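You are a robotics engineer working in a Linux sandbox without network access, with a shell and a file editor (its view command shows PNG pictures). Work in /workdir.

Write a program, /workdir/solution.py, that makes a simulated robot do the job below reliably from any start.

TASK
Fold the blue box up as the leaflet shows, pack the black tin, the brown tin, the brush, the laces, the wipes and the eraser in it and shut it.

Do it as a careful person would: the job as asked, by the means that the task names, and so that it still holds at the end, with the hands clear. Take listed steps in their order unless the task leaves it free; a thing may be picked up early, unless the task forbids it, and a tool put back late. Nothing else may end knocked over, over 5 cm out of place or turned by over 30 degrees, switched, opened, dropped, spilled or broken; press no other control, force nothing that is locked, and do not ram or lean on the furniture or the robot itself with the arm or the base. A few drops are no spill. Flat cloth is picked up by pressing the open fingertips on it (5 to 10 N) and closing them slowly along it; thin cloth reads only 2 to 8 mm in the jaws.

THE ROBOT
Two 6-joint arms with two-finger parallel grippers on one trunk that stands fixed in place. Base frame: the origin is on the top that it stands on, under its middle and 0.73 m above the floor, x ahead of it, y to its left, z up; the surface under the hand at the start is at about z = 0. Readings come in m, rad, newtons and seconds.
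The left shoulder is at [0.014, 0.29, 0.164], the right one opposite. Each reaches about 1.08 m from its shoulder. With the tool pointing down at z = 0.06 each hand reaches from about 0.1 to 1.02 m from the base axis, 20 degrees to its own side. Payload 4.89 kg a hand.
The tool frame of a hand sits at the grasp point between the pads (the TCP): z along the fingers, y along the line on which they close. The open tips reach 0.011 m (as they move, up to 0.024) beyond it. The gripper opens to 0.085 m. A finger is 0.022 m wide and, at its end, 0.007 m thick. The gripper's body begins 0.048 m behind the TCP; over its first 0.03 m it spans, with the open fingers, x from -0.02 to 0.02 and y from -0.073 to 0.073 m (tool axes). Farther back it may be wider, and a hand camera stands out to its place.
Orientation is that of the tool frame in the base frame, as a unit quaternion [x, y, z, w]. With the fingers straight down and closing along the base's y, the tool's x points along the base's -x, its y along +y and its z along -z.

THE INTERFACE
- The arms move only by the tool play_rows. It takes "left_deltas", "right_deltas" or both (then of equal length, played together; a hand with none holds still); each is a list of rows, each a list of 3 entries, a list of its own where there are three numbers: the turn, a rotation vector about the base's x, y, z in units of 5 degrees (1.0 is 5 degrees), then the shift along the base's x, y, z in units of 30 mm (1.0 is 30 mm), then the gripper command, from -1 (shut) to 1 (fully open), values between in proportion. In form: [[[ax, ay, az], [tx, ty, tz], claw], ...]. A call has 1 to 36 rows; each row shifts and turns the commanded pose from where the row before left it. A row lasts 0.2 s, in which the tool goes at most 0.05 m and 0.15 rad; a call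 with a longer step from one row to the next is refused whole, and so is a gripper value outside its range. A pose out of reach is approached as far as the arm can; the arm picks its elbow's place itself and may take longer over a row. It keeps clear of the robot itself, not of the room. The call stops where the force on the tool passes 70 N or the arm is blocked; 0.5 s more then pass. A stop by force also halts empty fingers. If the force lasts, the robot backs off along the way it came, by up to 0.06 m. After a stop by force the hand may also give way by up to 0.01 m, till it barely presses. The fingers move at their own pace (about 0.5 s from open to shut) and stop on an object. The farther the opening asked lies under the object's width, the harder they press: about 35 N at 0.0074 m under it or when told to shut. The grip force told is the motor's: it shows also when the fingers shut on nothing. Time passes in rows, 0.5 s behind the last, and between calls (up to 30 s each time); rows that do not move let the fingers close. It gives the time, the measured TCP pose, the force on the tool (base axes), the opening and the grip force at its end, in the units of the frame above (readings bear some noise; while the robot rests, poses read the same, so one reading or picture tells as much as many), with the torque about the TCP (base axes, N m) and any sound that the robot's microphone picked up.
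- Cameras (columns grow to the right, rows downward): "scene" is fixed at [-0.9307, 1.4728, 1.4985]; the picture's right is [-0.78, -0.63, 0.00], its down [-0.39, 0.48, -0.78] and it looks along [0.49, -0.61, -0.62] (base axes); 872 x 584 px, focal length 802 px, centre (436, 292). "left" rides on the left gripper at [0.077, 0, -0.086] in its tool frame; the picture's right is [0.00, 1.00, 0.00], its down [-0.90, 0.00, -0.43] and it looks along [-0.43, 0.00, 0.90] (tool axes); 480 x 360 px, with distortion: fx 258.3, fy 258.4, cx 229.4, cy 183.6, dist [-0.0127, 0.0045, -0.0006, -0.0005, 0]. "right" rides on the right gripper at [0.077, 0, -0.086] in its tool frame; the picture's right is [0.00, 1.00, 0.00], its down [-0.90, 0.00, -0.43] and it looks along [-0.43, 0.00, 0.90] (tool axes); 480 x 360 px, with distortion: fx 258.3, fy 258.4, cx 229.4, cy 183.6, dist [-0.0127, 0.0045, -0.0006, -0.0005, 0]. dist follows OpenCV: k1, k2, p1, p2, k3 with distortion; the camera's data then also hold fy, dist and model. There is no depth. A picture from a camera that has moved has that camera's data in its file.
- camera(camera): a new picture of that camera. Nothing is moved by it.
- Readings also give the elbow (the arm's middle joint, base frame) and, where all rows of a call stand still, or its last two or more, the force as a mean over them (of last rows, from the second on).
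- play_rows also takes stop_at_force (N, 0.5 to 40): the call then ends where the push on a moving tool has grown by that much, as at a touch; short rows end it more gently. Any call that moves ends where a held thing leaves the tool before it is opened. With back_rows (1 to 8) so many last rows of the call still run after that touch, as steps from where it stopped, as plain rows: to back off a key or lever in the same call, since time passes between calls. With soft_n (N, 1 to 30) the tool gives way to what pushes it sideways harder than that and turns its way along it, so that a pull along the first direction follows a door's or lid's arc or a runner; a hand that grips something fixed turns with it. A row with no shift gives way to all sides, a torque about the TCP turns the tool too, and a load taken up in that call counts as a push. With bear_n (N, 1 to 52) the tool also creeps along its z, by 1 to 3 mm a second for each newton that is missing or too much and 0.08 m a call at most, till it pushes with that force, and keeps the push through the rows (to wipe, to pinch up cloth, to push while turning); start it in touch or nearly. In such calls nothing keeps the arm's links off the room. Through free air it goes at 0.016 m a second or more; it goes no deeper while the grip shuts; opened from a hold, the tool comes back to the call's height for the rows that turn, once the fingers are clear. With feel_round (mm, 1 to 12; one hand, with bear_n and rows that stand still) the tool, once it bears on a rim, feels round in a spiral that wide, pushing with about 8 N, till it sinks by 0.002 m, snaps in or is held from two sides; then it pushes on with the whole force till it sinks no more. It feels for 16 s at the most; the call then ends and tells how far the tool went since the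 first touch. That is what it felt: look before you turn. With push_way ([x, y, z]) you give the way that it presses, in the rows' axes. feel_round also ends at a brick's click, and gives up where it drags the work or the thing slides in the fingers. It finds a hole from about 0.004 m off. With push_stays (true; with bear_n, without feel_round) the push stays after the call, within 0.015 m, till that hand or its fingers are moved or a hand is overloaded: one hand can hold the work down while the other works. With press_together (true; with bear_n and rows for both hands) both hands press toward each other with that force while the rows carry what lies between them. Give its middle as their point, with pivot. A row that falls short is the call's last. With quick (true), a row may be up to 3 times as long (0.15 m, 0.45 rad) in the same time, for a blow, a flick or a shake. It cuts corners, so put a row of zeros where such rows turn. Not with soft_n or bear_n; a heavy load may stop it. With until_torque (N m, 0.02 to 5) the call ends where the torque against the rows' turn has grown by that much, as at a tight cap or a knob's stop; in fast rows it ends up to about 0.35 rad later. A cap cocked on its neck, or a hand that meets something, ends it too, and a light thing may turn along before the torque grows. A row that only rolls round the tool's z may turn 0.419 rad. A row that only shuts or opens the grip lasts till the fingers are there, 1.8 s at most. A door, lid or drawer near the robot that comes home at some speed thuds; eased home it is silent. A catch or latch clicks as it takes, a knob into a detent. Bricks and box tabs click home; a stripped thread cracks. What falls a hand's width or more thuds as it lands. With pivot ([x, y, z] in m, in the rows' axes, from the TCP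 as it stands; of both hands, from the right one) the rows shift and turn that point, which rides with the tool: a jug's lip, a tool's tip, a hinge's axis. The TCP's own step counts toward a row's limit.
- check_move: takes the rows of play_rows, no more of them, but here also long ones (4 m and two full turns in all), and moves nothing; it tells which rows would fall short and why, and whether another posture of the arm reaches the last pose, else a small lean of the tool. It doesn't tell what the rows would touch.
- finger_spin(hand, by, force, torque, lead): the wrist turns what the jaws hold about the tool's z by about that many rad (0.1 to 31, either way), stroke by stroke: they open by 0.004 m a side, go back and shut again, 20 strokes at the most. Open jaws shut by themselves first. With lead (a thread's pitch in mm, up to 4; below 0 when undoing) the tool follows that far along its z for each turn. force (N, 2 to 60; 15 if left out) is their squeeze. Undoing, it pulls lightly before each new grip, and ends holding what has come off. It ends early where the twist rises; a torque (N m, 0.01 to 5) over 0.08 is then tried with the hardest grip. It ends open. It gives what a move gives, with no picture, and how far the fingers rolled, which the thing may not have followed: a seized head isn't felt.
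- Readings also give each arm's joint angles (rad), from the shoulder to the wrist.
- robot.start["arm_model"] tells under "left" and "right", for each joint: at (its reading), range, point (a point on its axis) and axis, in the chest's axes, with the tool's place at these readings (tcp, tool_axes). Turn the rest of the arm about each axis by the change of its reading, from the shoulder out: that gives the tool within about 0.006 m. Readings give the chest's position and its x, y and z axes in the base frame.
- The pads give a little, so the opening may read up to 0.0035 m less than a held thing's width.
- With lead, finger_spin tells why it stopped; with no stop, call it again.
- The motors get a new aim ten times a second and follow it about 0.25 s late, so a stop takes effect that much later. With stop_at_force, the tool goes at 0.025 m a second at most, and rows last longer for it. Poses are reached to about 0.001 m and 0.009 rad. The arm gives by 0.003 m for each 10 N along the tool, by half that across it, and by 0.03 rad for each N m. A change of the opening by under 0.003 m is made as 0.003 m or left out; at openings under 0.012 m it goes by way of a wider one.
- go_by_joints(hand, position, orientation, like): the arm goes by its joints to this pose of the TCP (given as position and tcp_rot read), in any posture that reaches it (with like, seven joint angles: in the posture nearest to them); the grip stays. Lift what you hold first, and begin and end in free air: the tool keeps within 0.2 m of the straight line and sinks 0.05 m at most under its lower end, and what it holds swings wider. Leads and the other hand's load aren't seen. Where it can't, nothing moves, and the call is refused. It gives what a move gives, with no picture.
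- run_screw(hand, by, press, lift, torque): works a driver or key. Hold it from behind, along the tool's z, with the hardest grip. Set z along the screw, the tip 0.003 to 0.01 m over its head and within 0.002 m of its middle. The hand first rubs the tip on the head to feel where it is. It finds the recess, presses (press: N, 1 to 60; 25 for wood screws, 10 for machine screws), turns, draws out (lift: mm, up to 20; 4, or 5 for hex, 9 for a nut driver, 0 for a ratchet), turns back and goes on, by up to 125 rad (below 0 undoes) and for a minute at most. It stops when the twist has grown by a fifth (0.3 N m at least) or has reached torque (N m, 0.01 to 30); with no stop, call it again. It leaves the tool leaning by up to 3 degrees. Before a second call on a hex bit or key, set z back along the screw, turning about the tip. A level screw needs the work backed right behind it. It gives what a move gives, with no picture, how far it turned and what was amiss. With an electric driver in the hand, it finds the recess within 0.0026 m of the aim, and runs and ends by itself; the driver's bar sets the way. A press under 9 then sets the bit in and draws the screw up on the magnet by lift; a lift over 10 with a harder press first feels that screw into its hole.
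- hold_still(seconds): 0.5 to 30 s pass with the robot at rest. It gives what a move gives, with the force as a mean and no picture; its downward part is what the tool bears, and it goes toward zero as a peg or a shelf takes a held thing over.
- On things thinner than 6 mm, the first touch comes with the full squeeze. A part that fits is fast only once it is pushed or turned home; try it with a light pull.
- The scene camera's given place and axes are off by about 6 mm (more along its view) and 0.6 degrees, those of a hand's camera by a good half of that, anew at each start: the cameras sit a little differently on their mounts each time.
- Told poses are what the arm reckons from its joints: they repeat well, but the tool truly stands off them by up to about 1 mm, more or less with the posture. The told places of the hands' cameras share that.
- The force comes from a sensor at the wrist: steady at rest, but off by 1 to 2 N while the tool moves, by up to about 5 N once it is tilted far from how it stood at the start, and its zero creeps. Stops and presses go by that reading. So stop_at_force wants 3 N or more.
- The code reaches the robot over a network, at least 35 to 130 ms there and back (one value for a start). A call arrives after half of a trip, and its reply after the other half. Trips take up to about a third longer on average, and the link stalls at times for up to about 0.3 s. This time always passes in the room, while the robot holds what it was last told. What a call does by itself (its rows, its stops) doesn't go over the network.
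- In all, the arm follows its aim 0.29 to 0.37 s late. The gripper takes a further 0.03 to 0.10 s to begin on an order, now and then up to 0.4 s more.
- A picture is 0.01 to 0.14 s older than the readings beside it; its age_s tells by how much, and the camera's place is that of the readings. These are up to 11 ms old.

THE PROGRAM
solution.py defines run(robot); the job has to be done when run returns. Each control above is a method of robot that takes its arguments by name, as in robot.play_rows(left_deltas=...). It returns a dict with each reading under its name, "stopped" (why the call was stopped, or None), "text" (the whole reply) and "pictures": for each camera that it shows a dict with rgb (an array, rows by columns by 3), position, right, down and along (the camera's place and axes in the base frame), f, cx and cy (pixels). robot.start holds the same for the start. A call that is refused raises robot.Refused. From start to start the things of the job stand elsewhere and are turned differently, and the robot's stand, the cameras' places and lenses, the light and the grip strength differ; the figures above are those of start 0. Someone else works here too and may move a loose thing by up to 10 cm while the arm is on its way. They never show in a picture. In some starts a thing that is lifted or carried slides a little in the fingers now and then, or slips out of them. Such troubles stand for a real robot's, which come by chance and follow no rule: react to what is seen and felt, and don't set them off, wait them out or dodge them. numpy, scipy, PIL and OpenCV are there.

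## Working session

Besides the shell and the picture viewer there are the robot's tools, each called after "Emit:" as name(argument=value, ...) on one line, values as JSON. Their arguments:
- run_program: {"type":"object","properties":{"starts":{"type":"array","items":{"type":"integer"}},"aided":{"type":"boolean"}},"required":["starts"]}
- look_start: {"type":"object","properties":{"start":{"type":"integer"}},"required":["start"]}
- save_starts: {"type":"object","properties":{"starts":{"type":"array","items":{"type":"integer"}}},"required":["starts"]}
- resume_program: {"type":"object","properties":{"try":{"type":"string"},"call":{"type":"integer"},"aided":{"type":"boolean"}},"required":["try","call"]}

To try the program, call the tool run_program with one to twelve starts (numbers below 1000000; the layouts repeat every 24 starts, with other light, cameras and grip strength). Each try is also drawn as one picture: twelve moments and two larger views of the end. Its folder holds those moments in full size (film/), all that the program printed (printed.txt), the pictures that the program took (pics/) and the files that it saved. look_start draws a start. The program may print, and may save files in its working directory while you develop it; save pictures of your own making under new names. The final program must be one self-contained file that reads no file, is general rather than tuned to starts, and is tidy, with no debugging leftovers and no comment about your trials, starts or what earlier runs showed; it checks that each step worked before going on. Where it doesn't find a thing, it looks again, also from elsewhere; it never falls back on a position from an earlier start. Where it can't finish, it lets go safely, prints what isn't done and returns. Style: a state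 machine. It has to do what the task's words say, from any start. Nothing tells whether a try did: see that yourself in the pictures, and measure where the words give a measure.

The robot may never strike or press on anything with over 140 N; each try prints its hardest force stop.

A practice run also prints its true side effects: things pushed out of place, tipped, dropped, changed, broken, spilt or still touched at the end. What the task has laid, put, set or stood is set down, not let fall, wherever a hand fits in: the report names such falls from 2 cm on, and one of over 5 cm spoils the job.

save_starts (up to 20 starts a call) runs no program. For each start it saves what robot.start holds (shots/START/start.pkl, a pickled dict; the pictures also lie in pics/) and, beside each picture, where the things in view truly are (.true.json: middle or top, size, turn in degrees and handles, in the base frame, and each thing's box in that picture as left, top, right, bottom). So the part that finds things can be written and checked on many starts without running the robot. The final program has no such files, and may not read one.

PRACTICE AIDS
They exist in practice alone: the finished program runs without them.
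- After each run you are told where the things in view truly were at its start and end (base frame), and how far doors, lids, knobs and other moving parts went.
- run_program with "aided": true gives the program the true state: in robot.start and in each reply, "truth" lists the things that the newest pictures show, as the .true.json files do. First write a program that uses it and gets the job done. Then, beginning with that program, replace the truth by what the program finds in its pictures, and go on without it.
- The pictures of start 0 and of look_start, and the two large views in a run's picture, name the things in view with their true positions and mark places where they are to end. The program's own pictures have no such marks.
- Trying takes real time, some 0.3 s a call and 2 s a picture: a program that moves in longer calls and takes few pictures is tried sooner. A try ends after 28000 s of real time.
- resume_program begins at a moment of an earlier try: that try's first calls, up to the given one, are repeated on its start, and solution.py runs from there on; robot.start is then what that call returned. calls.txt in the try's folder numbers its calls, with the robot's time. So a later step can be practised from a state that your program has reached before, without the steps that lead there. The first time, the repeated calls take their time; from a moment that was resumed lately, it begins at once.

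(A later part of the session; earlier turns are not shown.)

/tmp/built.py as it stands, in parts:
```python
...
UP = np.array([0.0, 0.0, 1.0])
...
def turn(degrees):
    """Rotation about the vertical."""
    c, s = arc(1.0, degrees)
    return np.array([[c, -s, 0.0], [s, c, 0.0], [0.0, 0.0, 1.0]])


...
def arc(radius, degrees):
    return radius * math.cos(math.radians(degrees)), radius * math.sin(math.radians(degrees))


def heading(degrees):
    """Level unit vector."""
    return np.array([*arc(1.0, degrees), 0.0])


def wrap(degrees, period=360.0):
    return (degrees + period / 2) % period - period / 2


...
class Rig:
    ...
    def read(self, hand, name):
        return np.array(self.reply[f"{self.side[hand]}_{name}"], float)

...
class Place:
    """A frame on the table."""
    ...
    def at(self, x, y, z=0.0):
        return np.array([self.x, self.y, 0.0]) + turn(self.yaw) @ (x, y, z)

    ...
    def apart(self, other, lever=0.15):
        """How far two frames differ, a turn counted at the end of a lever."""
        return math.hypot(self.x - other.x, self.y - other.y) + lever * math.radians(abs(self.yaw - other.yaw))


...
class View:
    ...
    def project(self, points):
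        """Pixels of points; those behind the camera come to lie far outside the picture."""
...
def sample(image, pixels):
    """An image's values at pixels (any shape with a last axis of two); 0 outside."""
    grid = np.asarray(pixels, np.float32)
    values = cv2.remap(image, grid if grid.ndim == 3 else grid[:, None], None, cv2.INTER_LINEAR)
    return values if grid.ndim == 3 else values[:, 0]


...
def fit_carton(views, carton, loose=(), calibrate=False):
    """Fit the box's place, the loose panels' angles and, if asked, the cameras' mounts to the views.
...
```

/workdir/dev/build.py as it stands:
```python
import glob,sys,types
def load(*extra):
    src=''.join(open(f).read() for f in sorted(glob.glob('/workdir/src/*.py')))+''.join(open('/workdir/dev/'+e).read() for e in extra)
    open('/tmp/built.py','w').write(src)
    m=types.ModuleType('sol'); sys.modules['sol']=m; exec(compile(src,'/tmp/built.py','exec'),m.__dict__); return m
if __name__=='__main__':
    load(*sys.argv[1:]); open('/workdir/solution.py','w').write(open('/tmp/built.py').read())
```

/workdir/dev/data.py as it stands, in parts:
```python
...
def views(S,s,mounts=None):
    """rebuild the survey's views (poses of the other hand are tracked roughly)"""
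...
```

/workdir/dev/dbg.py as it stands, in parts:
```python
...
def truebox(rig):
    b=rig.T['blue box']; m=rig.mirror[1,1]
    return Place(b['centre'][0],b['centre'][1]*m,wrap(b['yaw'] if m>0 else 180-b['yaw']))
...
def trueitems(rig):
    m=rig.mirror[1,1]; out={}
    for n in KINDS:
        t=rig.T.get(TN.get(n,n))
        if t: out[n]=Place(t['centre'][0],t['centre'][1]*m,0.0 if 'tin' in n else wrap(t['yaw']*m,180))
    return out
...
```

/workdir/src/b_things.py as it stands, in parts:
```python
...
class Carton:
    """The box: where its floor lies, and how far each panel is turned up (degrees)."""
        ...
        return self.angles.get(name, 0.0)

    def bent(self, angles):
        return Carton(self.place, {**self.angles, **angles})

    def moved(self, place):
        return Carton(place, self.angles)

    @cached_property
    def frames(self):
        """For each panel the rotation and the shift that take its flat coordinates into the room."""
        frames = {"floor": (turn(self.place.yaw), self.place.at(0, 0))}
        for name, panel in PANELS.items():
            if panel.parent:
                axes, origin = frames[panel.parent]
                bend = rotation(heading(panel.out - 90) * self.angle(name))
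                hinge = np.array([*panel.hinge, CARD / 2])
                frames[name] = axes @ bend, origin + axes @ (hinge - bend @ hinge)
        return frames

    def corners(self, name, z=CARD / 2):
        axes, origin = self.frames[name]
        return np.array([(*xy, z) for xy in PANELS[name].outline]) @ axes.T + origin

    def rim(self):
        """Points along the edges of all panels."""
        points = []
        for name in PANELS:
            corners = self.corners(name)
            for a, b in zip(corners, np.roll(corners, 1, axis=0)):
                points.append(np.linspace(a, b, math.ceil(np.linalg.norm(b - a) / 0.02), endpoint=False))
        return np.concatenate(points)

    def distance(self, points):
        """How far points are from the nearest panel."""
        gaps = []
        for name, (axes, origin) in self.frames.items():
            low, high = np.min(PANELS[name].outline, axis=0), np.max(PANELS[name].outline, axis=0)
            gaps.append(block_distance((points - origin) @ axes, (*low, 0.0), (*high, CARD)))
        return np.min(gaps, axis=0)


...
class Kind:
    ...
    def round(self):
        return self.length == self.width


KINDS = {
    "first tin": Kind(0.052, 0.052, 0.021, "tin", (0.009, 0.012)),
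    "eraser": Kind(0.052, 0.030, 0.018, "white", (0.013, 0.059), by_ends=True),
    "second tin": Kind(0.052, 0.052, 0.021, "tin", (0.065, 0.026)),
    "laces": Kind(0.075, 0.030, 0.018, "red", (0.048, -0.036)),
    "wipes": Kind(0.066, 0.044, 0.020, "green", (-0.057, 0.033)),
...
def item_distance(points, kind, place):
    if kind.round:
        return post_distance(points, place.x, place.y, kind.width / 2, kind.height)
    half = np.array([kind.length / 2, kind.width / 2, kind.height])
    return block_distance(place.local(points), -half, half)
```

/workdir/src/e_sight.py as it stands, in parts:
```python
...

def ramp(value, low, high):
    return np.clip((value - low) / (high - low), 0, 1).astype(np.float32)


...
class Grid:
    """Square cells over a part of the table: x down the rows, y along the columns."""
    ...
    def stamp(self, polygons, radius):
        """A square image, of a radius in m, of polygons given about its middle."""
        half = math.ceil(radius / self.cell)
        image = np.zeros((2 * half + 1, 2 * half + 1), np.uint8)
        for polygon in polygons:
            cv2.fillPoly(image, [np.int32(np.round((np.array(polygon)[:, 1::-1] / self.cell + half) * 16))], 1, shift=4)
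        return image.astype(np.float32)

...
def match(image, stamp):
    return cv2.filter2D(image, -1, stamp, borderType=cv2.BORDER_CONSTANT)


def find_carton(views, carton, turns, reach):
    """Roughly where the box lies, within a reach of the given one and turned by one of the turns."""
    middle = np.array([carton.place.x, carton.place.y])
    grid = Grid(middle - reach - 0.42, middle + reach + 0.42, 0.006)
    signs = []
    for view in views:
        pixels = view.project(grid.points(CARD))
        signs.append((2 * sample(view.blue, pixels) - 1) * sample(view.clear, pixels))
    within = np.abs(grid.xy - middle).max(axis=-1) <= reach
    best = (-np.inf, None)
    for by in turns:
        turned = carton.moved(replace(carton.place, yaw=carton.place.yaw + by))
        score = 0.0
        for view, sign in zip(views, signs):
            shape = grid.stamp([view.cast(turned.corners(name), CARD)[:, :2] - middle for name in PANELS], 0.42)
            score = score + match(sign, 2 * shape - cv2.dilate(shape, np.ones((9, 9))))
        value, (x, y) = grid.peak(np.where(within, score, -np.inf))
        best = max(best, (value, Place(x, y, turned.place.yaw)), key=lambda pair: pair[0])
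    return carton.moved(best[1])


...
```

```bash
cd /workdir/dev && for f in e20.py e34.py e36.py e40.py e42.py e45.py; do echo "#### $f"; cat $f; done; cat mont.py ortho.py
```

```text
#### e20.py
def run(robot):
    rig=Rig(robot,True); snap(rig); box=truebox(rig)
    rig.go(A=Pose((0.25,0.12,0.12),-90),B=Pose((0.2,-0.08,0.15),90))
    hold(rig,'A',Pose(box.at(-0.02,0.045,0),box.yaw-90,box.way(90)*10,0.03)); see(rig)
    pp=flap(box,(-0.02,-0.0865),-90,90); L=0.110; over=0.004
    P=lambda p,**k:rig.go(B=p,**k)
    P([pp(L+0.008,0.12),pp(L+0.006,0.008)]); rig.sync('B')
    P(pp(L+0.006,-0.001),step=0.005,rest=2); show(rig,box,'down')
    P([pp(L-0.002,-0.001),pp(L-over,-0.0015)],step=0.004); show(rig,box,'press','B')
    r=L-over
    P([pp(arc(r,a)[0],arc(r,a)[1]-0.0015) for a in range(5,31,5)],step=0.01); show(rig,box,'30','B')
    P([pp(arc(r,a)[0],arc(r,a)[1]-0.0015) for a in range(35,56,5)],step=0.01); show(rig,box,'55','B')
    P([pp(arc(L,a)[0],arc(L,a)[1]-d) for a,d in((65,0.009),(75,0.014),(85,0.016))],step=0.01); show(rig,box,'85','B')
    for a in (100,120,140,160,175):
        u,h=arc(0.040,a); n=arc(0.0015,a)
        P(pp(u+n[1]-0.007*min(1,(a-90)/60),0.0545+h-n[0],8),step=0.01,rest=2); show(rig,box,a,'B')
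    see(rig,'scene','B')
#### e34.py
def run(robot):
    rig=Rig(robot,True); snap(rig); box=truebox(rig)
    rig.aim['B']=rig.aim['B'].but(width=0.057)
    t=rig.T['wipes']; c=rig.mirror@t['centre']; yaw=wrap(-t['yaw'],180)
    p=Pose((c[0],c[1],0.008),yaw,heading(yaw)*10,0.068); g=p.but(width=0.038); q=g.but(point=box.at(-0.057,0.033,0.0115),yaw=0,lean=(10,0,0))
    rig.go(B=[p.at_height(0.08),p.at_height(0.04)]); rig.sync('B'); rig.go(B=g.like(p),step=0.015); rig.go(B=g,rest=3)
    rig.go(B=[g.at_height(0.08),q.at_height(0.08),q.at_height(0.04)],carrying=True); rig.go(B=q,step=0.01); rig.go(B=q.like(q.but(width=0.049)),rest=2); rig.go(B=rig.aim['B'].at_height(0.1))
    p=Pose(box.at(0.04,-0.083,0.035),box.yaw,width=0.03)
    rig.go(B=[p.at_height(0.1),p.at_height(0.07)]); rig.sync('B'); rig.go(B=p,step=0.015); rig.go(B=rig.aim['B'].like(p.but(width=0)),rest=2)
    goal=Place(0.24,-0.11,0); q=rig.aim['B']
    rig.go(B=q.but(point=goal.at(*box.local(q.point)),yaw=0),step=0.015); rig.go(B=rig.aim['B'].like(p),rest=1); rig.go(B=rig.aim['B'].at_height(0.08))
    snap(rig); box=truebox(rig); print(box)
    rig.go(B=Pose(box.at(0.0,0.12,0.1),90)); rig.go(A=Pose(box.at(0.04,0.33,0.1),-90))
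    hp=Pose(box.at(0.0,0.175,0),box.yaw+90,box.way(90)*-10,0.06)
    hold(rig,'B',hp); rig.go(B=hp.at_height(-0.008)); see(rig)
    pp=flap(box,(0.04,0.303),90,-90)
    lift(rig,box,'A',pp,0.046); crease2(rig,box,'A',pp,0.046,166); free(rig,'B'); see(rig)
    print('LIFT')
    p=Pose(box.at(0.04,-0.083,0.035),box.yaw,width=0.03)
    rig.go(B=[p.at_height(0.09),p.at_height(0.07)]); rig.sync('B'); rig.go(B=p,step=0.015); rig.go(B=rig.aim['B'].like(p.but(width=0)),rest=2)
    def g(a,w=0,lean=None):
        c,s=arc(1,a); L=0.2165; d=0.026
        return Pose(box.at(0.0,0.0865+L*c-d*s,0.0015+L*s+d*c),box.yaw,box.way(90)*-min(a,35),w)
    rig.go(A=[g(0,0.04).at_height(0.1),g(0,0.04).at_height(0.06)]); rig.sync('A'); rig.go(A=g(0,0.04),step=0.015); rig.go(A=rig.aim['A'].like(g(0)),rest=2); show(rig,box,'pinch')
    for lo in (5,25,45):
        rig.go(A=[g(a) for a in range(lo,lo+16,5)],step=0.02); snap(rig); show(rig,box,lo+15)
    rig.wait(6); show(rig,box,'dwell')
    rig.go(A=rig.aim['A'].like(g(0,0.05)),rest=2); rig.go(A=rig.aim['A'].shifted(-rig.aim['A'].axes[:,2]*0.05))
    see(rig,'scene')
#### e36.py
def run(robot):
    rig=Rig(robot,True); snap(rig); box=truebox(rig)
    rig.aim['A']=rig.aim['A'].but(point=rig.aim['A'].point-0.001*UP); rig.aim['B']=rig.aim['B'].shifted((0,0,-0.01))
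    pp=flap(box,(0.04,0.303),90,-90)
    lift2(rig,box,'A',pp,0.046); crease2(rig,box,'A',pp,0.046,166); free(rig,'B'); see(rig)
    print('LIFT')
    p=Pose(box.at(0.04,-0.083,0.035),box.yaw,width=0.03)
    rig.go(B=[p.at_height(0.09),p.at_height(0.07)]); rig.sync('B'); rig.go(B=p,step=0.015); rig.go(B=rig.aim['B'].like(p.but(width=0)),rest=2)
    def g(a,w=0,lean=None):
        c,s=arc(1,a); L=0.2165; d=0.026
        return Pose(box.at(0.0,0.0865+L*c-d*s,0.0015+L*s+d*c),box.yaw,box.way(90)*-min(a,35),w)
    rig.go(A=[g(0,0.04).at_height(0.1),g(0,0.04).at_height(0.06)]); rig.sync('A'); rig.go(A=g(0,0.04),step=0.015); rig.go(A=rig.aim['A'].like(g(0)),rest=2); show(rig,box,'pinch')
    for lo in (5,25,45):
        rig.go(A=[g(a) for a in range(lo,lo+16,5)],step=0.02); snap(rig); show(rig,box,lo+15)
    rig.wait(6); show(rig,box,'dwell')
    rig.go(A=rig.aim['A'].like(g(0,0.05)),rest=2); rig.go(A=rig.aim['A'].shifted(-rig.aim['A'].axes[:,2]*0.05))
    see(rig,'scene')
#### e40.py
def closeit(rig,box,cams=('scene','B')):
    def S(tag): rig.T={}; snap(rig,*cams); show(rig,box,tag)
    p=Pose(box.at(0.04,-0.083,0.035),box.yaw,width=0.03)
    rig.go(B=[p.at_height(0.09),p.at_height(0.07)]); rig.sync('B'); rig.go(B=p,step=0.015); rig.go(B=rig.aim['B'].like(p.but(width=0)),rest=2)
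    def g(a,w=0):
        c,s=arc(1,a); L=0.2175; d=0.025; l=min(a,40); cl,sl=arc(1,l)
        return Pose(box.at(0.0,0.0865+L*c-d*sl,0.0015+L*s+d*cl),box.yaw,box.way(90)*-l,w)
    rig.go(A=[g(0,0.07).at_height(0.1),g(0,0.07).at_height(0.06)]); rig.sync('A'); rig.go(A=g(0,0.07),step=0.015); rig.go(A=[g(0,0.05),g(0,0.03),g(0)],rest=2); show(rig,box,'pinch')
    rig.go(A=[g(a) for a in range(5,76,5)],step=0.02); S(75)
    rig.wait(3)
    rig.go(A=[g(a) for a in range(70,44,-5)],step=0.02)
    rig.go(A=rig.aim['A'].like(g(0,0.07)),rest=2); rig.go(A=rig.aim['A'].shifted(-rig.aim['A'].axes[:,2]*0.04)); S('rel')
    def f(y,z,l=0,x=-0.03): return Pose(box.at(x,y,z),box.yaw-90,box.way(90)*l,0,(-FINGER_HALF,0))
    rig.go(A=[f(0.24,0.22),f(0.325,0.18),f(0.325,0.045)])
    rig.go(A=[f(0.0865+arc(0.2165,a)[0]+0.002,arc(0.2165,a)[1]-0.014) for a in range(15,91,5)],step=0.02)
    S(90)
    h=lambda a,s=0.148:f(0.0865-arc(s,a)[1]+0.002*arc(1,a)[0],0.0545+arc(s,a)[0]+0.002*arc(1,a)[1],min(15,a))
    rig.go(A=[h(a) for a in range(5,31,5)],step=0.02); S('lid30')
    b=lambda y,z:Pose(box.at(0.065,y,z),box.yaw+90,box.way(0)*15+box.way(90)*-10,0,(-FINGER_HALF,0))
    rig.go(B=rig.aim['B'].like(rig.aim['B'].but(width=0.03)),rest=2); rig.go(B=[rig.aim['B'].at_height(0.07),b(-0.125,0.085)])
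    rig.go(A=[h(a) for a in range(35,71,5)],step=0.02); S('lid70')
    rig.go(B=[b(-0.10,0.078),b(-0.08,0.078),b(-0.071,0.078)],step=0.006,rest=2); S('pushed')
    rig.go(A=[h(73),h(76)],B=[b(-0.072,0.072),b(-0.073,0.066)],step=0.004,rest=2)
    rig.go(A=[h(79)],step=0.004,rest=2); S('79')
    rig.go(B=[b(-0.10,0.07),b(-0.13,0.1)],step=0.01)
    rig.go(A=[h(85),h(90),h(92)],step=0.004,rest=2); print(rig.reply.get('heard')); rig.wait(5); S(92)
    rig.go(A=rig.aim['A'].at_height(0.13));  S('off')
    rig.wait(10); S('off10')
    rig.wait(30); S('off40')
def run(robot):
    rig=Rig(robot,True); snap(rig); box=truebox(rig)
    rig.go(A=Pose((0.25,0.22,0.13),-90)); rig.go(B=Pose((0.25,-0.05,0.13),90))
    p=Pose(box.at(0.04,-0.083,0.035),box.yaw,width=0.03)
    rig.go(B=[p.at_height(0.1),p.at_height(0.07)]); rig.sync('B'); rig.go(B=p,step=0.015); rig.go(B=rig.aim['B'].like(p.but(width=0)),rest=2)
    goal=Place(0.25,-0.10,0); q=rig.aim['B']
    show(rig,box,'pinch'); print(box)
    rig.go(B=q.but(point=goal.at(*box.local(q.point)),yaw=0),step=0.015); rig.go(B=rig.aim['B'].like(p),rest=1); rig.go(B=rig.aim['B'].at_height(0.08))
    snap(rig); box=truebox(rig); print(box)
    rig.go(B=Pose(box.at(0.0,0.12,0.1),90)); rig.go(A=Pose(box.at(0.04,0.33,0.1),-90))
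    hp=Pose(box.at(0.0,0.175,0),box.yaw+90,box.way(90)*-10,0.06)
    hold(rig,'B',hp); rig.go(B=hp.at_height(-0.008)); see(rig)
    pp=flap(box,(0.05,0.303),90,-90)
    lift2(rig,box,'A',pp,0.046); crease2(rig,box,'A',pp,0.046,104); free(rig,'B'); see(rig)
    closeit(rig,box)
#### e42.py
def run(robot):
    rig=Rig(robot,True); snap(rig); box=truebox(rig)
    def S(tag): rig.T={}; snap(rig,'scene','B'); show(rig,box,tag)
    rig.aim['B']=rig.aim['B'].but(width=0); rig.aim['A']=rig.aim['A'].but(width=0.07)
    def f(y,z): return Pose(box.at(0,y,z),box.yaw,(0,0,0),0,(0,-0.013))
    rig.go(A=[f(0.24,0.22),f(0.325,0.18),f(0.325,0.045)])
    rig.go(A=[f(0.0865+arc(0.2165,a)[0]+0.002,arc(0.2165,a)[1]-0.014) for a in range(15,91,5)],step=0.02)
    S(90)
    W=0.075
    def h(a,s=0.068,l=None):
        c,n=arc(1,a)
        return Pose(box.at(0,0.0865-s*n+0.002*c,0.0545+s*c+0.002*n),box.yaw,box.way(90)*(l or np.interp(a,[20,70],[45,33])),W,(0,-W/2-np.interp(a,[20,55],[0.007,0])))
    def k(a,s=0.148):
        c,n=arc(1,a)
        return Pose(box.at(0,0.0865-s*n+0.002*c,0.0545+s*c+0.002*n),box.yaw,box.way(90)*np.interp(a,[0,10,70],[0,20,33]),0,(0,-np.interp(a,[0,20,55],[0.013,0.009,0])))
    rig.go(A=[k(a) for a in range(5,31,5)],step=0.02); S('lid30')
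    b=lambda y,z:Pose(box.at(0.0,y,z),box.yaw+90,box.way(90)*-10,0,(-FINGER_HALF,0))
    rig.go(B=rig.aim['B'].like(rig.aim['B'].but(width=0.03)),rest=2); rig.go(B=[rig.aim['B'].at_height(0.07),b(-0.125,0.085)])
    rig.go(A=[k(a) for a in range(35,71,5)],step=0.02); S('lid70')
    rig.go(A=[h(70,0.148-w*0.5).but(width=w,offset=(0,-w/2)) for w in (0.015,0.03,0.045,0.06,0.075)],rest=1); S('open')
    rig.go(A=h(70),step=0.01); S('slid')
    rig.go(B=[b(-0.10,0.08),b(-0.085,0.072),b(-0.072,0.066)],step=0.006,rest=2); S('pushed')
    q=rig.aim['A']
    rig.go(A=q.shifted((0,0,-0.006)),B=b(-0.073,0.063),step=0.003,rest=2); S('-6')
    rig.go(A=q.shifted((0,0,-0.013)),step=0.003,rest=2); S('-13')
    rig.go(B=[b(-0.10,0.07),b(-0.11,0.12)],step=0.01); S('away')
    t=lambda z:Pose(box.at(0,-0.066,z),box.yaw+90,box.way(90)*-10)
    rig.go(B=[t(0.12),t(0.09)]); rig.go(B=t(0.053),step=0.004,rest=2); print(rig.reply.get('heard')); rig.wait(5); S('home')
    rig.go(A=rig.aim['A'].shifted(-rig.aim['A'].axes[:,2]*0.08),B=t(0.13));  S('off')
    rig.wait(10); S('off10')
    rig.wait(30); S('off40')
#### e45.py
def run(robot):
    rig=Rig(robot,True); snap(rig); box=truebox(rig)
    def S(tag): rig.T={}; snap(rig,'scene','B'); show(rig,box,tag)
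    rig.aim['B']=rig.aim['B'].but(width=0); rig.aim['A']=rig.aim['A'].but(width=0)
    W=0.075
    def h(a,s=0.068,w=W):
        c,n=arc(1,a)
        return Pose(box.at(0,0.0865-s*n+0.002*c,0.0545+s*c+0.002*n),box.yaw,box.way(90)*33,w,(0,-w/2))
    b=lambda y,z,l=3:Pose(box.at(0.0,y,z),box.yaw+90,box.way(90)*-l,0.0,(-FINGER_HALF,0))
    rig.go(B=b(-0.125,0.07))
    rig.go(A=[h(72,0.13-w*0.5,w) for w in (0,0.015,0.03,0.045,0.06,0.075)]+[h(73)],step=0.01,rest=1); S('open')
    rig.go(B=[b(-0.105,0.07),b(-0.09,0.066),b(-0.078,0.061),b(-0.075,0.06)],step=0.005,rest=2); S('pushed')
    q=rig.aim['A']
    rig.go(A=q.shifted((0,0,-0.005)),step=0.003,rest=2); S('-5')
    rig.go(A=q.shifted((0,0,-0.010)),B=b(-0.078,0.06),step=0.003,rest=2); S('-10')
    rig.go(A=q.shifted((0,0,-0.014)),B=b(-0.081,0.06),step=0.003,rest=2); S('-14')
    rig.go(B=[b(-0.10,0.07),b(-0.11,0.12)],step=0.01); S('away')
    t=lambda z:Pose(box.at(0,-0.055,z),box.yaw+90,box.way(90)*-3,0.0)
    rig.go(B=[t(0.12),t(0.09)])
    for z in (0.075,0.066,0.06,0.056,0.053):
        rig.go(B=t(z),step=0.004,rest=2); print(rig.reply.get('heard')); show(rig,box,z,'B')
        if rig.force('B')[2]>12: break
    rig.wait(5); S('home')
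    rig.go(A=rig.aim['A'].shifted(-rig.aim['A'].axes[:,2]*0.08),B=t(0.13));  S('off')
    rig.wait(10); S('off10')
    rig.wait(30); S('off40')
import sys,glob,cv2,numpy as np
# usage: mont.py run [pattern] [cols] [scale] [first:last]
run=glob.glob('/workdir/runs/%s*'%sys.argv[1])[0]
pat=sys.argv[2] if len(sys.argv)>2 else '*'
cols=int(sys.argv[3]) if len(sys.argv)>3 else 3
sc=float(sys.argv[4]) if len(sys.argv)>4 else 1
fs=[f for f in sorted(glob.glob(run+'/pics/%s.png'%pat),key=lambda f:int(f.split('/')[-1].split('_')[0])) if '/000_' not in f]
if len(sys.argv)>5: fs=eval('fs[%s]'%sys.argv[5])
W,H=int(480*sc),int(360*sc); ims=[]
for f in fs:
    im=cv2.imread(f)
    if im.shape[1]>480: im=im[:,47:-47]
    im=cv2.resize(im,(W,H),interpolation=cv2.INTER_AREA if im.shape[1]>W else cv2.INTER_CUBIC); cv2.putText(im,f.split('/')[-1][:-4],(4,16),0,0.55,(0,0,255),2); ims.append(im)
while len(ims)%cols: ims.append(np.zeros((H,W,3),'u1'))
cv2.imwrite('/tmp/a.jpg',np.vstack([np.hstack(ims[i:i+cols]) for i in range(0,len(ims),cols)]),[1,90])
import pickle,numpy as np,cv2,sys
def project(p,P):
    d=P-p['position']; z=d@p['along']; x=d@p['right']/z; y=d@p['down']/z
    if 'dist' in p:
        k1,k2,p1,p2,k3=p['dist']; r2=x*x+y*y; g=1+k1*r2+k2*r2*r2+k3*r2**3
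        x,y=x*g+2*p1*x*y+p2*(r2+2*x*x),y*g+p1*(r2+2*y*y)+2*p2*x*y
    return np.stack([p['f']*x+p['cx'],p.get('fy',p['f'])*y+p['cy']],-1),z
def ortho(p,c,yaw,xr,yr,res,z=0.003):
    a=np.radians(yaw); xs=np.arange(xr[0],xr[1],res); ys=np.arange(yr[1],yr[0],-res)
    X,Y=np.meshgrid(xs,ys)
    P=np.stack([c[0]+X*np.cos(a)-Y*np.sin(a),c[1]+X*np.sin(a)+Y*np.cos(a),X*0+z],-1)
    uv,zz=project(p,P)
    im=cv2.remap(p['rgb'][...,::-1].copy(),uv[...,0].astype('f4'),uv[...,1].astype('f4'),cv2.INTER_CUBIC)
    for x in np.arange(np.ceil(xr[0]*100),xr[1]*100):
        u=int(round((x/100-xr[0])/res)); cv2.line(im,(u,0),(u,8),(0,255,255),1)
        if x%2==0: cv2.putText(im,str(int(x)),(u-8,22),0,0.4,(0,255,255),1)
    for y in np.arange(np.ceil(yr[0]*100),yr[1]*100):
        v=int(round((yr[1]-y/100)/res)); cv2.line(im,(0,v),(8,v),(0,255,255),1)
        if y%2==0: cv2.putText(im,str(int(y)),(10,v+4),0,0.4,(0,255,255),1)
    return im
```

```bash
cd /workdir/dev && cat > /tmp/v1.py <<'EOF'
import sys; sys.path.insert(0,'/workdir/dev')
import build,data,numpy as np,cv2
S=build.load('dbg.py')
s=int(sys.argv[1])
vs,r,m=data.views(S,s)
ims=[]
for v in vs:
    im=np.clip(v.rgb[...,::-1],0,255).astype('u1').copy(); im[v.clear<.5]//=3
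    cv2.putText(im,v.tag+' '+v.hand,(4,16),0,.55,(0,0,255),2); ims.append(im)
while len(ims)%4: ims.append(np.zeros_like(ims[0]))
cv2.imwrite('/tmp/a.jpg',np.vstack([np.hstack(ims[i:i+4]) for i in range(0,len(ims),4)]),[1,90])
EOF
python /tmp/v1.py 3
```

```text
(no output)
```

View /tmp/a.jpg

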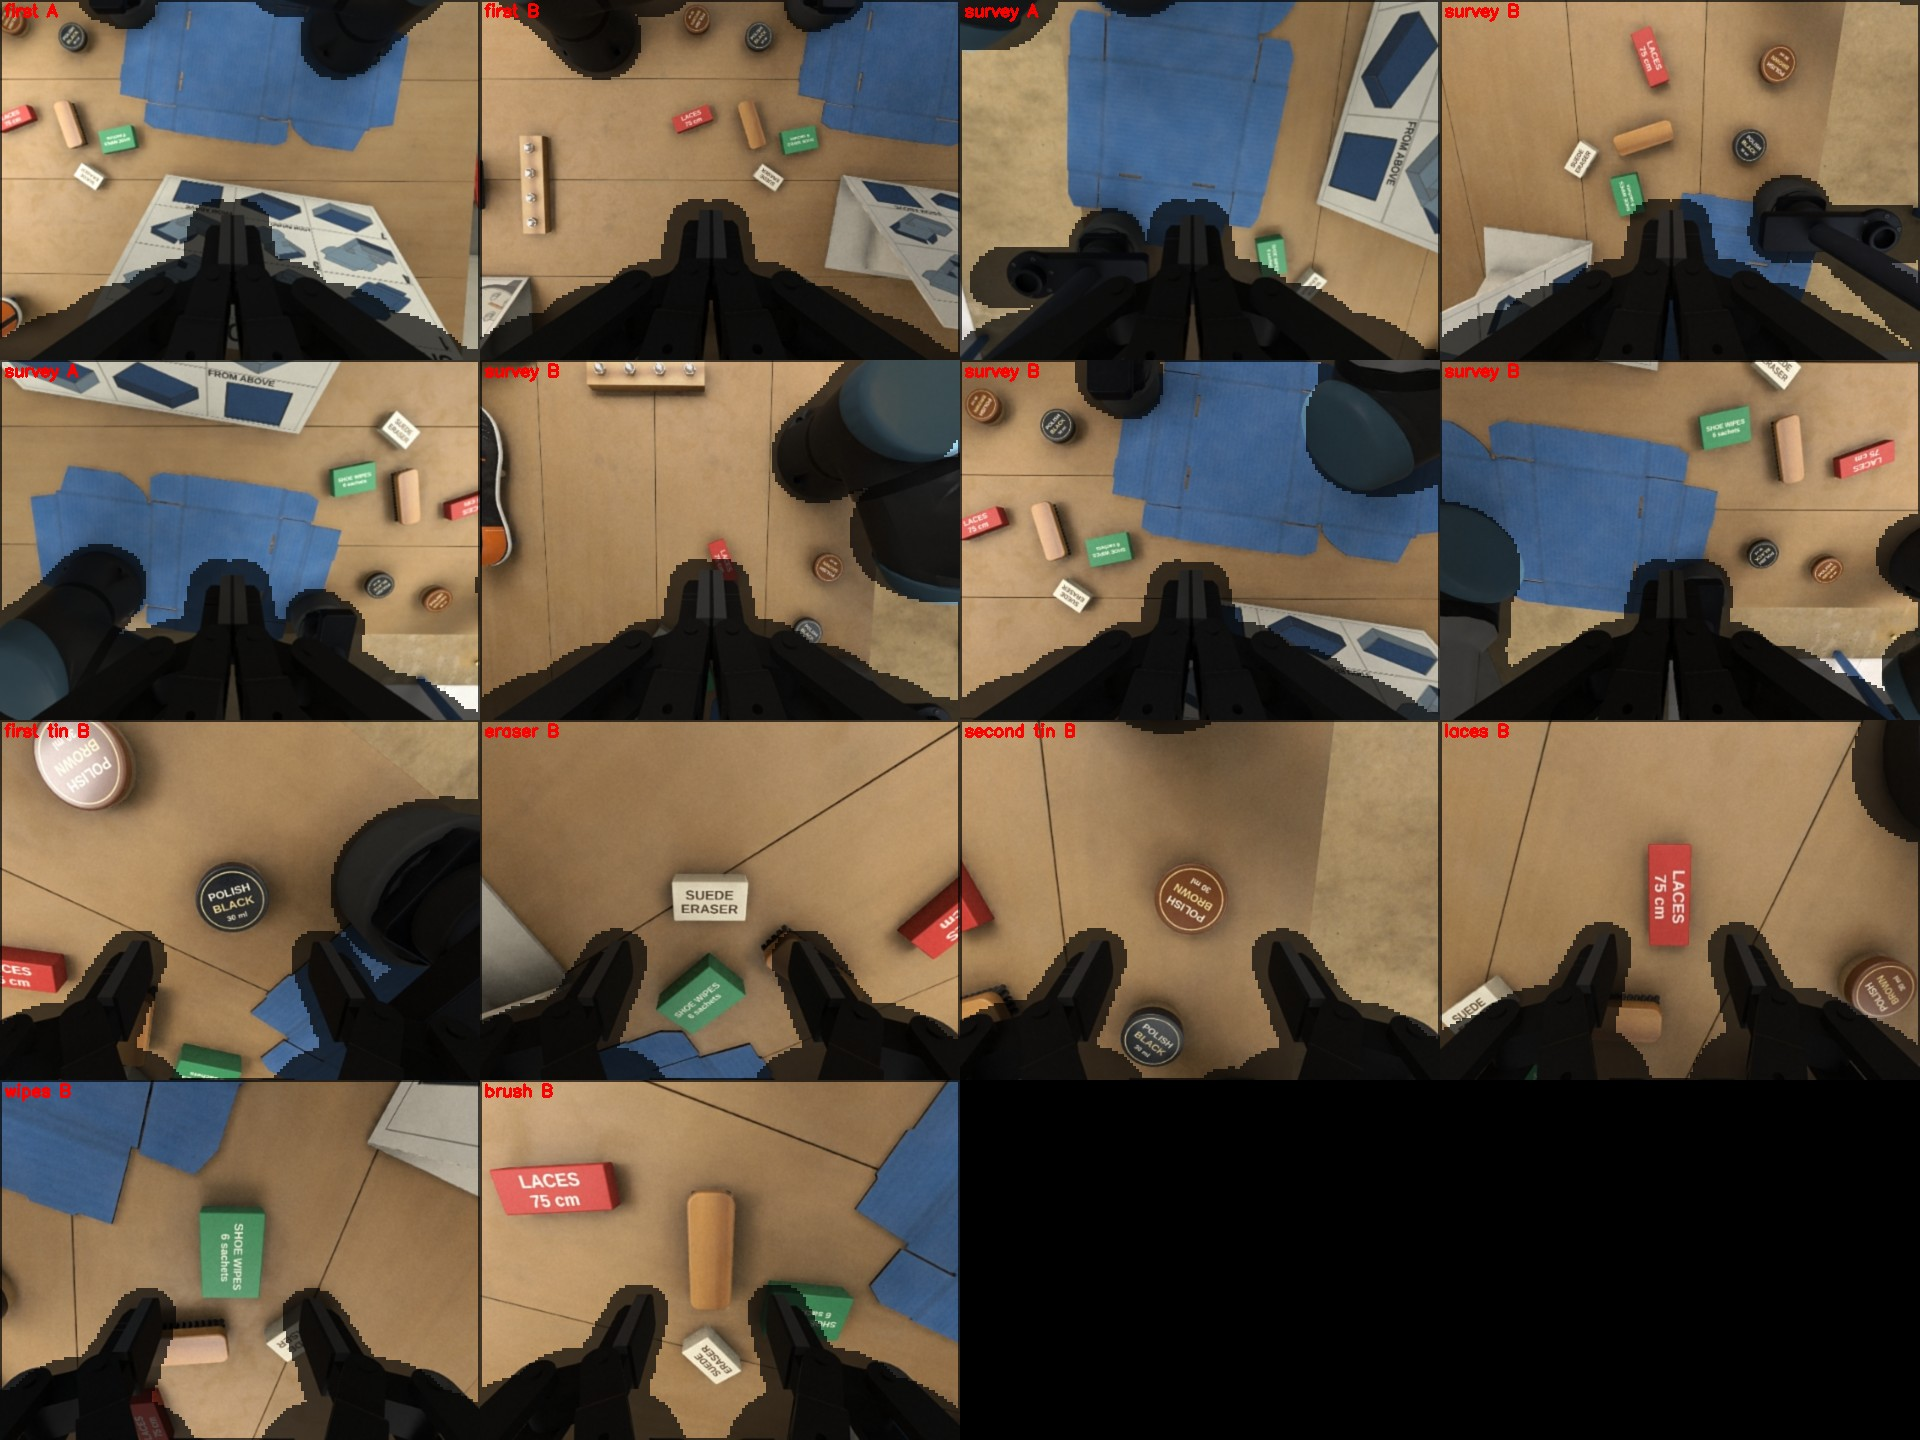

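```bash
cd /workdir/dev && cat > /tmp/v2.py <<'EOF'
import sys,pickle; sys.path.insert(0,'/workdir/dev')
import build,data,numpy as np,cv2
S=build.load('dbg.py')
M={}; st={}
for s in range(24):
    vs,r,m=data.views(S,s)
    c,q=S.fit_carton(vs[:8],S.Carton(S.truebox(r)),(),True); M[s]={k:v.copy() for k,v in m.items()}
    for n,p in S.trueitems(r).items():
        k=S.KINDS[n]
        inn=np.array([p.at(a*k.length*.33,b*k.width*.33,k.height) for a in np.linspace(-1,1,9) for b in np.linspace(-1,1,7)])
        out=np.array([p.at(*S.arc(k.length/2+.025,a),0) for a in range(0,360,10)])
        for v in vs:
            for nm,P in((n,inn),('table',out)):
                px=v.project(P)
                if S.sample(v.clear,px).min()<.9: break
                R,G,B=np.median([S.sample(v.rgb[...,i].copy(),px) for i in range(3)],axis=1)
                st.setdefault(nm,[]).append(((R-G)/(R+G+12),(B-G)/(B+G+12),(R-B)/(R+B+12),G))
pickle.dump(M,open('/workdir/dev/mounts.pkl','wb'))
np.set_printoptions(precision=2,suppress=True)
for n,a in st.items():
    a=np.array(a); print(n,len(a))
    for i,t in enumerate(('RG','BG','RB','G')): print('   ',t,np.percentile(a[:,i],[0,2,10,50,90,98,100]))
EOF
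python /tmp/v2.py
```

```text
first tin 174
    RG [-0.04 -0.03 -0.01  0.01  0.03  0.05  0.06]
    BG [-0.1  -0.08 -0.07 -0.03  0.    0.01  0.03]
    RB [-0.07 -0.04 -0.01  0.04  0.09  0.12  0.13]
    G [ 42.24  44.29  56.52  83.9  214.93 247.7  254.69]
table 653
    RG [0.03 0.06 0.08 0.09 0.12 0.13 0.15]
    BG [-0.2  -0.19 -0.18 -0.15 -0.13 -0.1  -0.03]
    RB [0.1  0.18 0.21 0.25 0.29 0.31 0.34]
    G [ 87.32 103.96 116.06 142.24 167.97 184.68 202.46]
eraser 161
    RG [-0.04 -0.    0.    0.01  0.03  0.04  0.05]
    BG [-0.09 -0.07 -0.07 -0.04 -0.02 -0.01  0.01]
    RB [-0.06  0.01  0.02  0.06  0.1   0.11  0.12]
    G [162.83 169.28 177.93 206.99 233.03 248.31 253.86]
second tin 178
    RG [-0.02 -0.    0.04  0.14  0.19  0.22  0.24]
    BG [-0.25 -0.23 -0.21 -0.16 -0.03  0.    0.02]
    RB [-0.04 -0.01  0.07  0.29  0.38  0.43  0.46]
    G [ 62.14  65.95  78.84 107.25 198.36 243.46 254.25]
laces 151
    RG [0.15 0.21 0.25 0.31 0.39 0.46 0.48]
    BG [-0.09 -0.07 -0.06 -0.04 -0.01  0.    0.03]
    RB [0.17 0.22 0.28 0.34 0.44 0.51 0.53]
    G [ 43.37  64.77  75.89 108.34 133.04 154.84 186.99]
wipes 155
    RG [-0.35 -0.34 -0.31 -0.25 -0.2  -0.17 -0.14]
    BG [-0.21 -0.19 -0.18 -0.16 -0.12 -0.1  -0.09]
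    RB [-0.2  -0.17 -0.15 -0.1  -0.06 -0.04  0.02]
    G [109.24 120.48 141.15 173.82 204.23 230.86 240.01]
brush 161
    RG [0.06 0.08 0.09 0.13 0.16 0.17 0.19]
    BG [-0.26 -0.25 -0.23 -0.2  -0.11 -0.09 -0.05]
    RB [0.12 0.18 0.2  0.32 0.38 0.39 0.4 ]
    G [ 88.79 101.06 113.24 148.69 187.8  199.32 204.49]
```

```bash
cd /workdir && python - <<'EOF'
import re
p='src/e_sight.py'; s=open(p).read()
old=s[s.index('    @cached_property\n    def blue(self):'):s.index('def ramp(')]
new='''    @cached_property
    def colours(self):
        """For each colour that matters, how much each pixel has it, from 0 to 1."""
        red, green, blue = cv2.split(self.rgb)
        warm, purple = contrast(red, blue), contrast(red, green) + contrast(blue, green)
        found = {"blue": ramp(-warm, 0.08, 0.2) * ramp(contrast(blue, green), 0.03, 0.09),
                 "red": ramp(purple, 0.05, 0.13) * ramp(warm, 0.05, 0.12), "green": ramp(-purple, 0.16, 0.24)}
        plain = (1 - found["blue"]) * (1 - found["red"]) * (1 - found["green"])
        found["white"] = plain * ramp(-warm, -0.19, -0.13) * ramp(green, 90, 140)
        found["wood"] = plain * ramp(warm, 0.06, 0.16) * ramp(green, 50, 80)
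        found["metal"] = plain
        return found

    @cached_property
    def slopes(self):
        return edge_tensor(self.rgb)


def contrast(a, b):
    return (a - b) / (a + b + 12)


def edge_tensor(rgb):
    """How fast the colour changes at each pixel: the squares along columns and rows, and their product."""
    tone = np.sqrt(rgb + 10)
    du, dv = (cv2.Sobel(tone, -1, *way, scale=1 / 8) for way in ((1, 0), (0, 1)))
    return np.stack([(du * du).sum(axis=-1), (dv * dv).sum(axis=-1), (du * dv).sum(axis=-1)], axis=-1)


'''
s=s.replace(old,new).replace('view.blue','view.colours["blue"]')
s+='''

def item_outline(kind):
    """Points round an item in its own frame, and the outward normals there."""
    if kind.round:
        normals = np.array([heading(a) for a in range(0, 360, 6)])
        return normals * (kind.width / 2 - 0.0005), normals
    points, normals = [], []
    for side in range(4):
        out, along = (kind.width, kind.length) if side % 2 else (kind.length, kind.width)
        for t in np.linspace(0.003 - along / 2, along / 2 - 0.003, round(along / 0.003)):
            points.append(turn(90 * side) @ (out / 2, t, 0.0))
            normals.append(heading(90 * side))
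    return np.array(points), np.array(normals)


class TopView:
    """The views blended on the plane of the items' tops: edges by direction, and colours."""

    def __init__(self, views, grid):
        self.grid = grid
        seen, edges, colours = 0.0, 0.0, {}
        for view in views:
            pixels = view.project(grid.points(0.02))
            clear = cv2.erode(sample(view.clear, pixels), np.ones((3, 3)))
            yy, xx, xy = cv2.split(edge_tensor(cv2.GaussianBlur(sample(view.rgb, pixels), (0, 0), 0.7)))
            edges = edges + np.array([xx - yy, 2 * xy]) * clear / (xx + yy + 0.12)
            seen = seen + clear
            for name, image in view.colours.items():
                colours[name] = colours.get(name, 0.0) + sample(image, pixels) * clear
        self.edges = np.float32(edges / np.maximum(seen + 0.3, 1.3) * 1.3)
        self.colours = {name: image / np.maximum(seen, 0.5) for name, image in colours.items()}

    def guesses(self, kind, allowed, count=3):
        """The likeliest places of an item among the allowed cells."""
        grid, (points, normals) = self.grid, item_outline(kind)
        radius = kind.length / 2 + 0.008
        turns = [0] if kind.round else range(-90, 90, 6)
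        scores = []
        for yaw in turns:
            outline, ways = points @ turn(yaw).T, normals @ turn(yaw).T
            inside = grid.stamp([0.85 * outline], radius)
            stamps = np.zeros((2, *inside.shape), np.float32)
            rows, columns = np.round(outline[:, :2].T / grid.cell).astype(int) + len(inside) // 2
            np.add.at(stamps, (0, rows, columns), ways[:, 0] ** 2 - ways[:, 1] ** 2)
            np.add.at(stamps, (1, rows, columns), 2 * ways[:, 0] * ways[:, 1])
            edge = sum(map(match, self.edges, stamps)) / len(points)
            scores.append(edge * match(self.colours[kind.colour], inside / inside.sum()))
        score, places = np.max(scores, axis=0) * allowed, []
        for _ in range(count):
            index = np.unravel_index(np.argmax(score), score.shape)
            places.append(Place(*grid.xy[index], turns[np.argmax([s[index] for s in scores])]))
            score = score * (np.linalg.norm(grid.xy - grid.xy[index], axis=-1) > 0.008)
        return places


def item_edges(view, kind, places):
    """For each place (rows of x, y, yaw): the edge strength at marks round the item's top and round its foot,
    and which of them the camera sees."""
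    points, normals = item_outline(kind)
    turns = np.array([turn(yaw) for yaw in places[:, 2]])
    points = np.einsum("pij,mj->pmi", turns, points) + (places * (1, 1, 0))[:, None]
    normals = np.einsum("pij,mj->pmi", turns, normals)
    facing = ((view.position - points) * normals).sum(axis=-1) > 0
    strengths, seen = [], []
    for z in (kind.height, 0.0):
        pixels = view.project(points + UP * z)
        u, v = np.moveaxis(view.project(points + UP * z + 0.001 * np.cross(UP, normals)) - pixels, -1, 0)
        uu, vv, uv = np.moveaxis(sample(view.slopes, pixels), -1, 0)
        strengths.append(np.sqrt(np.abs(v * v * uu + u * u * vv - 2 * u * v * uv) / (u * u + v * v + 1e-9)))
        seen.append((sample(view.clear, pixels) > 0.5) & (facing | (z > 0)))
    return np.array(strengths), np.array(seen)


def fit_item(views, kind, place):
    """Fit an item's place to the views. Gives the place, and how well its edges show there, from 0 to 1."""
    best = np.array([place.x, place.y, place.yaw])
    spins = [0] if kind.round else [0, -1, 1]
    pattern = np.array(list(itertools.product((0, -1, 1, -2, 2), (0, -1, 1, -2, 2), spins)), float)
    for size in (0.0015, 0.0007, 0.0004):
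        places = best + pattern * (size, size, size * 1500)
        edges = [item_edges(view, kind, places) for view in views]
        total = sum((seen[:, :1] * strength / (strength + 1.0)).sum(axis=(0, 2)) for strength, seen in edges)
        index = np.argmax(total)
        best = places[index]
    shown = sum((seen * strength / (strength + 0.3))[:, index].max(axis=0) for strength, seen in edges)
    looks = sum(seen[0, index] * 1.0 for _, seen in edges)
    return Place(*best), float(np.sort(shown / np.maximum(looks, 1))[:len(looks) // 2].mean())
'''
open(p,'w').write(s)
p='src/b_things.py'; s=open(p).read(); s=s.replace('0.021, "tin"','0.021, "metal"'); open(p,'w').write(s)
EOF
cat > /tmp/v3.py <<'EOF'
import sys,pickle,time; sys.path.insert(0,'/workdir/dev')
import build,data,numpy as np,cv2
S=build.load('dbg.py')
M=pickle.load(open('/workdir/dev/mounts.pkl','rb'))
for s in eval(sys.argv[1]):
    vs,r,m=data.views(S,s,M[s]); T=S.trueitems(r); t0=time.time()
    g=S.Grid((-.07,-.58),(.55,.16),.0025); top=S.TopView(vs[:8],g); ok=np.ones(g.xy.shape[:2],bool); line='%2d'%s
    for n in ('laces','wipes','eraser','first tin','second tin','brush'):
        k=S.KINDS[n]
        fs=sorted([S.fit_item(vs[:8],k,p) for p in top.guesses(k,ok)],key=lambda f:-f[1]); p,q=fs[0]
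        tr=T[n] if 'tin' not in n else min((T['first tin'],T['second tin']),key=p.apart)
        rival=max([q2 for p2,q2 in fs if np.hypot(p2.x-tr.x,p2.y-tr.y)>.01 and not('tin' in n and min(p2.apart(T['first tin']),p2.apart(T['second tin']))<.01)]+[0])
        ok&=S.item_distance(g.points(0.01).reshape(-1,3),k,p).reshape(ok.shape)>.012
        line+=' | %s %4.1f %4.1f %4.1f q%.2f/%.2f'%(n[:2],(p.x-tr.x)*1e3,(p.y-tr.y)*1e3,S.wrap(p.yaw-tr.yaw,180),q,rival)
    print(line,'%.1fs'%(time.time()-t0))
EOF
python /tmp/v3.py "range(24)"
```

```text
 0 | la  0.9 -0.2 -0.2 q0.77/0.00 | wi  0.4  0.5 -0.2 q0.77/0.58 | er  0.3  0.3 -0.8 q0.89/0.48 | fi -1.2 -0.3  0.0 q0.79/0.00 | se  0.7 -0.5  0.0 q0.75/0.00 | br  0.0  0.2 -0.3 q0.68/0.00 3.5s
 1 | la -0.5  0.2 -0.2 q0.73/0.00 | wi  0.3 -0.3  0.2 q0.76/0.59 | er  0.5 -0.3 -0.8 q0.86/0.00 | fi -0.3  0.8  0.0 q0.83/0.00 | se  0.6  1.8  0.0 q0.74/0.56 | br -0.5 -1.0 -1.0 q0.54/0.48 3.0s
 2 | la -0.9 -0.2  0.2 q0.74/0.00 | wi -0.5 -0.3 -0.2 q0.76/0.58 | er -1.2 -0.3 -0.3 q0.88/0.48 | fi  0.3  1.3  0.0 q0.80/0.00 | se -1.8  7.4  0.0 q0.70/0.00 | br -0.7 -1.0  0.8 q0.68/0.00 2.9s
 3 | la -0.2 -1.0 -0.8 q0.72/0.53 | wi  0.1  0.3 -0.6 q0.78/0.00 | er -0.7 -0.7 -0.3 q0.89/0.44 | fi -0.8 -0.2  0.0 q0.80/0.00 | se  4.5  0.6  0.0 q0.67/0.60 | br -0.7 -0.2  0.0 q0.68/0.00 3.0s
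 4 | la  0.8  2.2  0.0 q0.69/0.00 | wi -0.2  2.0  0.2 q0.74/0.58 | er  0.5  2.5 -0.7 q0.87/0.00 | fi -0.4  2.8  0.0 q0.73/0.00 | se  1.8  1.2  0.0 q0.61/0.52 | br -0.4  2.2  0.0 q0.52/0.37 3.0s
 5 | la -1.0  0.9 -0.8 q0.73/0.00 | wi -1.7  1.4 -0.3 q0.76/0.58 | er -1.4  0.7  0.0 q0.89/0.00 | fi -1.3  0.1  0.0 q0.79/0.00 | se -1.9  1.1  0.0 q0.69/0.58 | br -0.7 -0.0 -0.2 q0.70/0.52 2.9s
 6 | la -2.5 -0.3  0.2 q0.74/0.00 | wi -2.2  0.2  0.0 q0.75/0.57 | er -2.8 -0.3 -0.3 q0.87/0.48 | fi -2.8 -0.0  0.0 q0.76/0.00 | se -1.2  2.3  0.0 q0.65/0.64 | br -3.2 -0.0 -0.2 q0.53/0.44 2.9s
 7 | la  0.8 -1.8  0.2 q0.72/0.00 | wi  1.3 -1.0  0.3 q0.77/0.00 | er  1.2 -2.5  0.6 q0.90/0.43 | fi  0.4 -2.7  0.0 q0.77/0.00 | se  1.3 -3.4  0.0 q0.64/0.00 | br  2.8 -1.3  1.0 q0.59/0.40 2.9s
 8 | la -1.0 -0.9 -0.2 q0.70/0.00 | wi -0.8 -0.8 -0.0 q0.75/0.55 | er -1.4 -0.5 -0.3 q0.90/0.47 | fi -1.0 -0.3  0.0 q0.81/0.00 | se  3.7  1.5  0.0 q0.66/0.53 | br  1.8 -0.2  0.0 q0.60/0.00 3.2s
 9 | la -0.1 -0.7 -0.3 q0.72/0.00 | wi -0.7 -1.5 -0.0 q0.77/0.00 | er -0.8 -1.2 -0.4 q0.89/0.49 | fi -2.5 -1.5  0.0 q0.78/0.00 | se  0.0 -0.2  0.0 q0.73/0.58 | br -2.0 -1.6  0.2 q0.55/0.38 3.0s
10 | la -0.8 -0.2 -0.2 q0.71/0.58 | wi -1.2  0.2  0.0 q0.76/0.51 | er -0.3 -0.5 -1.0 q0.87/0.42 | fi -1.8 -1.4  0.0 q0.74/0.00 | se -0.1  1.8  0.0 q0.74/0.46 | br -1.2 -0.0  0.2 q0.67/0.00 4.4s
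11 | la  0.2 -0.9  0.0 q0.72/0.50 | wi  0.1 -0.5 -0.1 q0.75/0.59 | er  0.8 -0.2 -1.3 q0.89/0.00 | fi  1.7 -0.2  0.0 q0.81/0.00 | se  0.2 -0.1  0.0 q0.74/0.58 | br  0.0 -1.4 -0.7 q0.51/0.37 3.5s
12 | la -0.8 -0.3  0.0 q0.73/0.59 | wi -0.2 -0.6 -0.0 q0.74/0.48 | er -1.0 -1.4  0.0 q0.88/0.00 | fi -0.8 -1.2  0.0 q0.73/0.00 | se -1.3 -0.3  0.0 q0.65/0.56 | br -1.2 -1.3  0.0 q0.64/0.00 2.8s
13 | la  1.1  1.7 -0.3 q0.70/0.00 | wi  0.5  1.2  0.0 q0.74/0.45 | er  0.5  1.2  0.3 q0.87/0.45 | fi  0.0  1.1  0.0 q0.75/0.00 | se  2.7  0.7  0.0 q0.57/0.55 | br  0.3  1.3  0.0 q0.56/0.00 3.0s
14 | la -0.5 -0.7  0.0 q0.75/0.57 | wi -0.3 -0.8 -0.2 q0.76/0.64 | er -0.8 -1.0 -0.6 q0.90/0.00 | fi  0.1  0.3  0.0 q0.82/0.00 | se -2.0 -0.3  0.0 q0.70/0.60 | br  0.5 -0.3 -0.2 q0.63/0.42 3.3s
15 | la -1.3  0.6 -0.2 q0.71/0.00 | wi -1.7  0.3  0.6 q0.73/0.00 | er -0.7  0.3 -0.4 q0.88/0.45 | fi -0.7  1.8  0.0 q0.77/0.00 | se -1.3 -0.5  0.0 q0.67/0.58 | br -1.2  0.7  0.8 q0.71/0.00 3.0s
16 | la  0.3 -0.3  0.2 q0.73/0.55 | wi  0.3 -0.8 -0.2 q0.75/0.62 | er  0.5 -0.3  0.0 q0.88/0.44 | fi  0.3 -1.7  0.0 q0.81/0.00 | se -0.3 -0.6  0.0 q0.68/0.00 | br -0.2 -1.7  0.0 q0.68/0.00 3.1s
17 | la -0.4 -0.7 -0.6 q0.70/0.00 | wi  0.7 -0.8 -0.0 q0.74/0.58 | er -0.1 -1.3  0.3 q0.86/0.00 | fi -0.1 -0.7  0.0 q0.77/0.00 | se  1.2 -1.2  0.0 q0.67/0.54 | br -0.1  0.2  0.6 q0.65/0.00 2.9s
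18 | la -1.7  1.2 -0.6 q0.73/0.00 | wi -1.8  0.5 -0.8 q0.76/0.65 | er -0.5  0.3  0.2 q0.88/0.62 | fi -0.3  0.8  0.0 q0.83/0.00 | se -1.2  0.3  0.0 q0.68/0.59 | br  1.8  0.4  0.8 q0.70/0.00 3.2s
19 | la  0.8 -1.1 -1.2 q0.69/0.50 | wi  1.2  0.3 -1.0 q0.76/0.54 | er  0.3 -0.9  0.3 q0.88/0.49 | fi -0.2 -0.2  0.0 q0.73/0.00 | se  1.8 -0.6  0.0 q0.73/0.51 | br  0.3 -1.2  0.1 q0.63/0.55 2.8s
20 | la  1.5 -1.0  0.0 q0.72/0.47 | wi  0.5 -0.8 -0.5 q0.77/0.50 | er  2.0 -0.5  0.2 q0.85/0.46 | fi -0.1 -1.7  0.0 q0.80/0.00 | se  1.8 -0.7  0.0 q0.63/0.00 | br  0.5 -1.3  0.8 q0.52/0.52 2.8s
21 | la -0.5 -0.7  0.8 q0.65/0.50 | wi -1.2  1.0 -1.0 q0.74/0.53 | er -0.7  1.1 -0.0 q0.87/0.00 | fi -0.8  0.8  0.0 q0.77/0.00 | se -0.7  1.0  0.0 q0.55/0.46 | br -0.2  1.0 -1.0 q0.72/0.00 2.8s
22 | la -0.7  0.3  0.0 q0.73/0.00 | wi  0.2 -0.7 -0.2 q0.75/0.00 | er -0.2  0.3 -0.3 q0.89/0.00 | fi -0.6 -1.5  0.0 q0.78/0.00 | se  0.3  0.1  0.0 q0.66/0.56 | br -1.4 -0.2 -0.5 q0.67/0.52 2.8s
23 | la  0.0 -0.0  0.3 q0.70/0.00 | wi -0.5  0.4  0.8 q0.75/0.62 | er  0.0  0.5  0.2 q0.87/0.00 | fi -1.5 -0.7  0.0 q0.74/0.00 | se  3.5  7.7  0.0 q0.58/0.54 | br  0.3  0.4 -0.3 q0.66/0.00 2.8s
```

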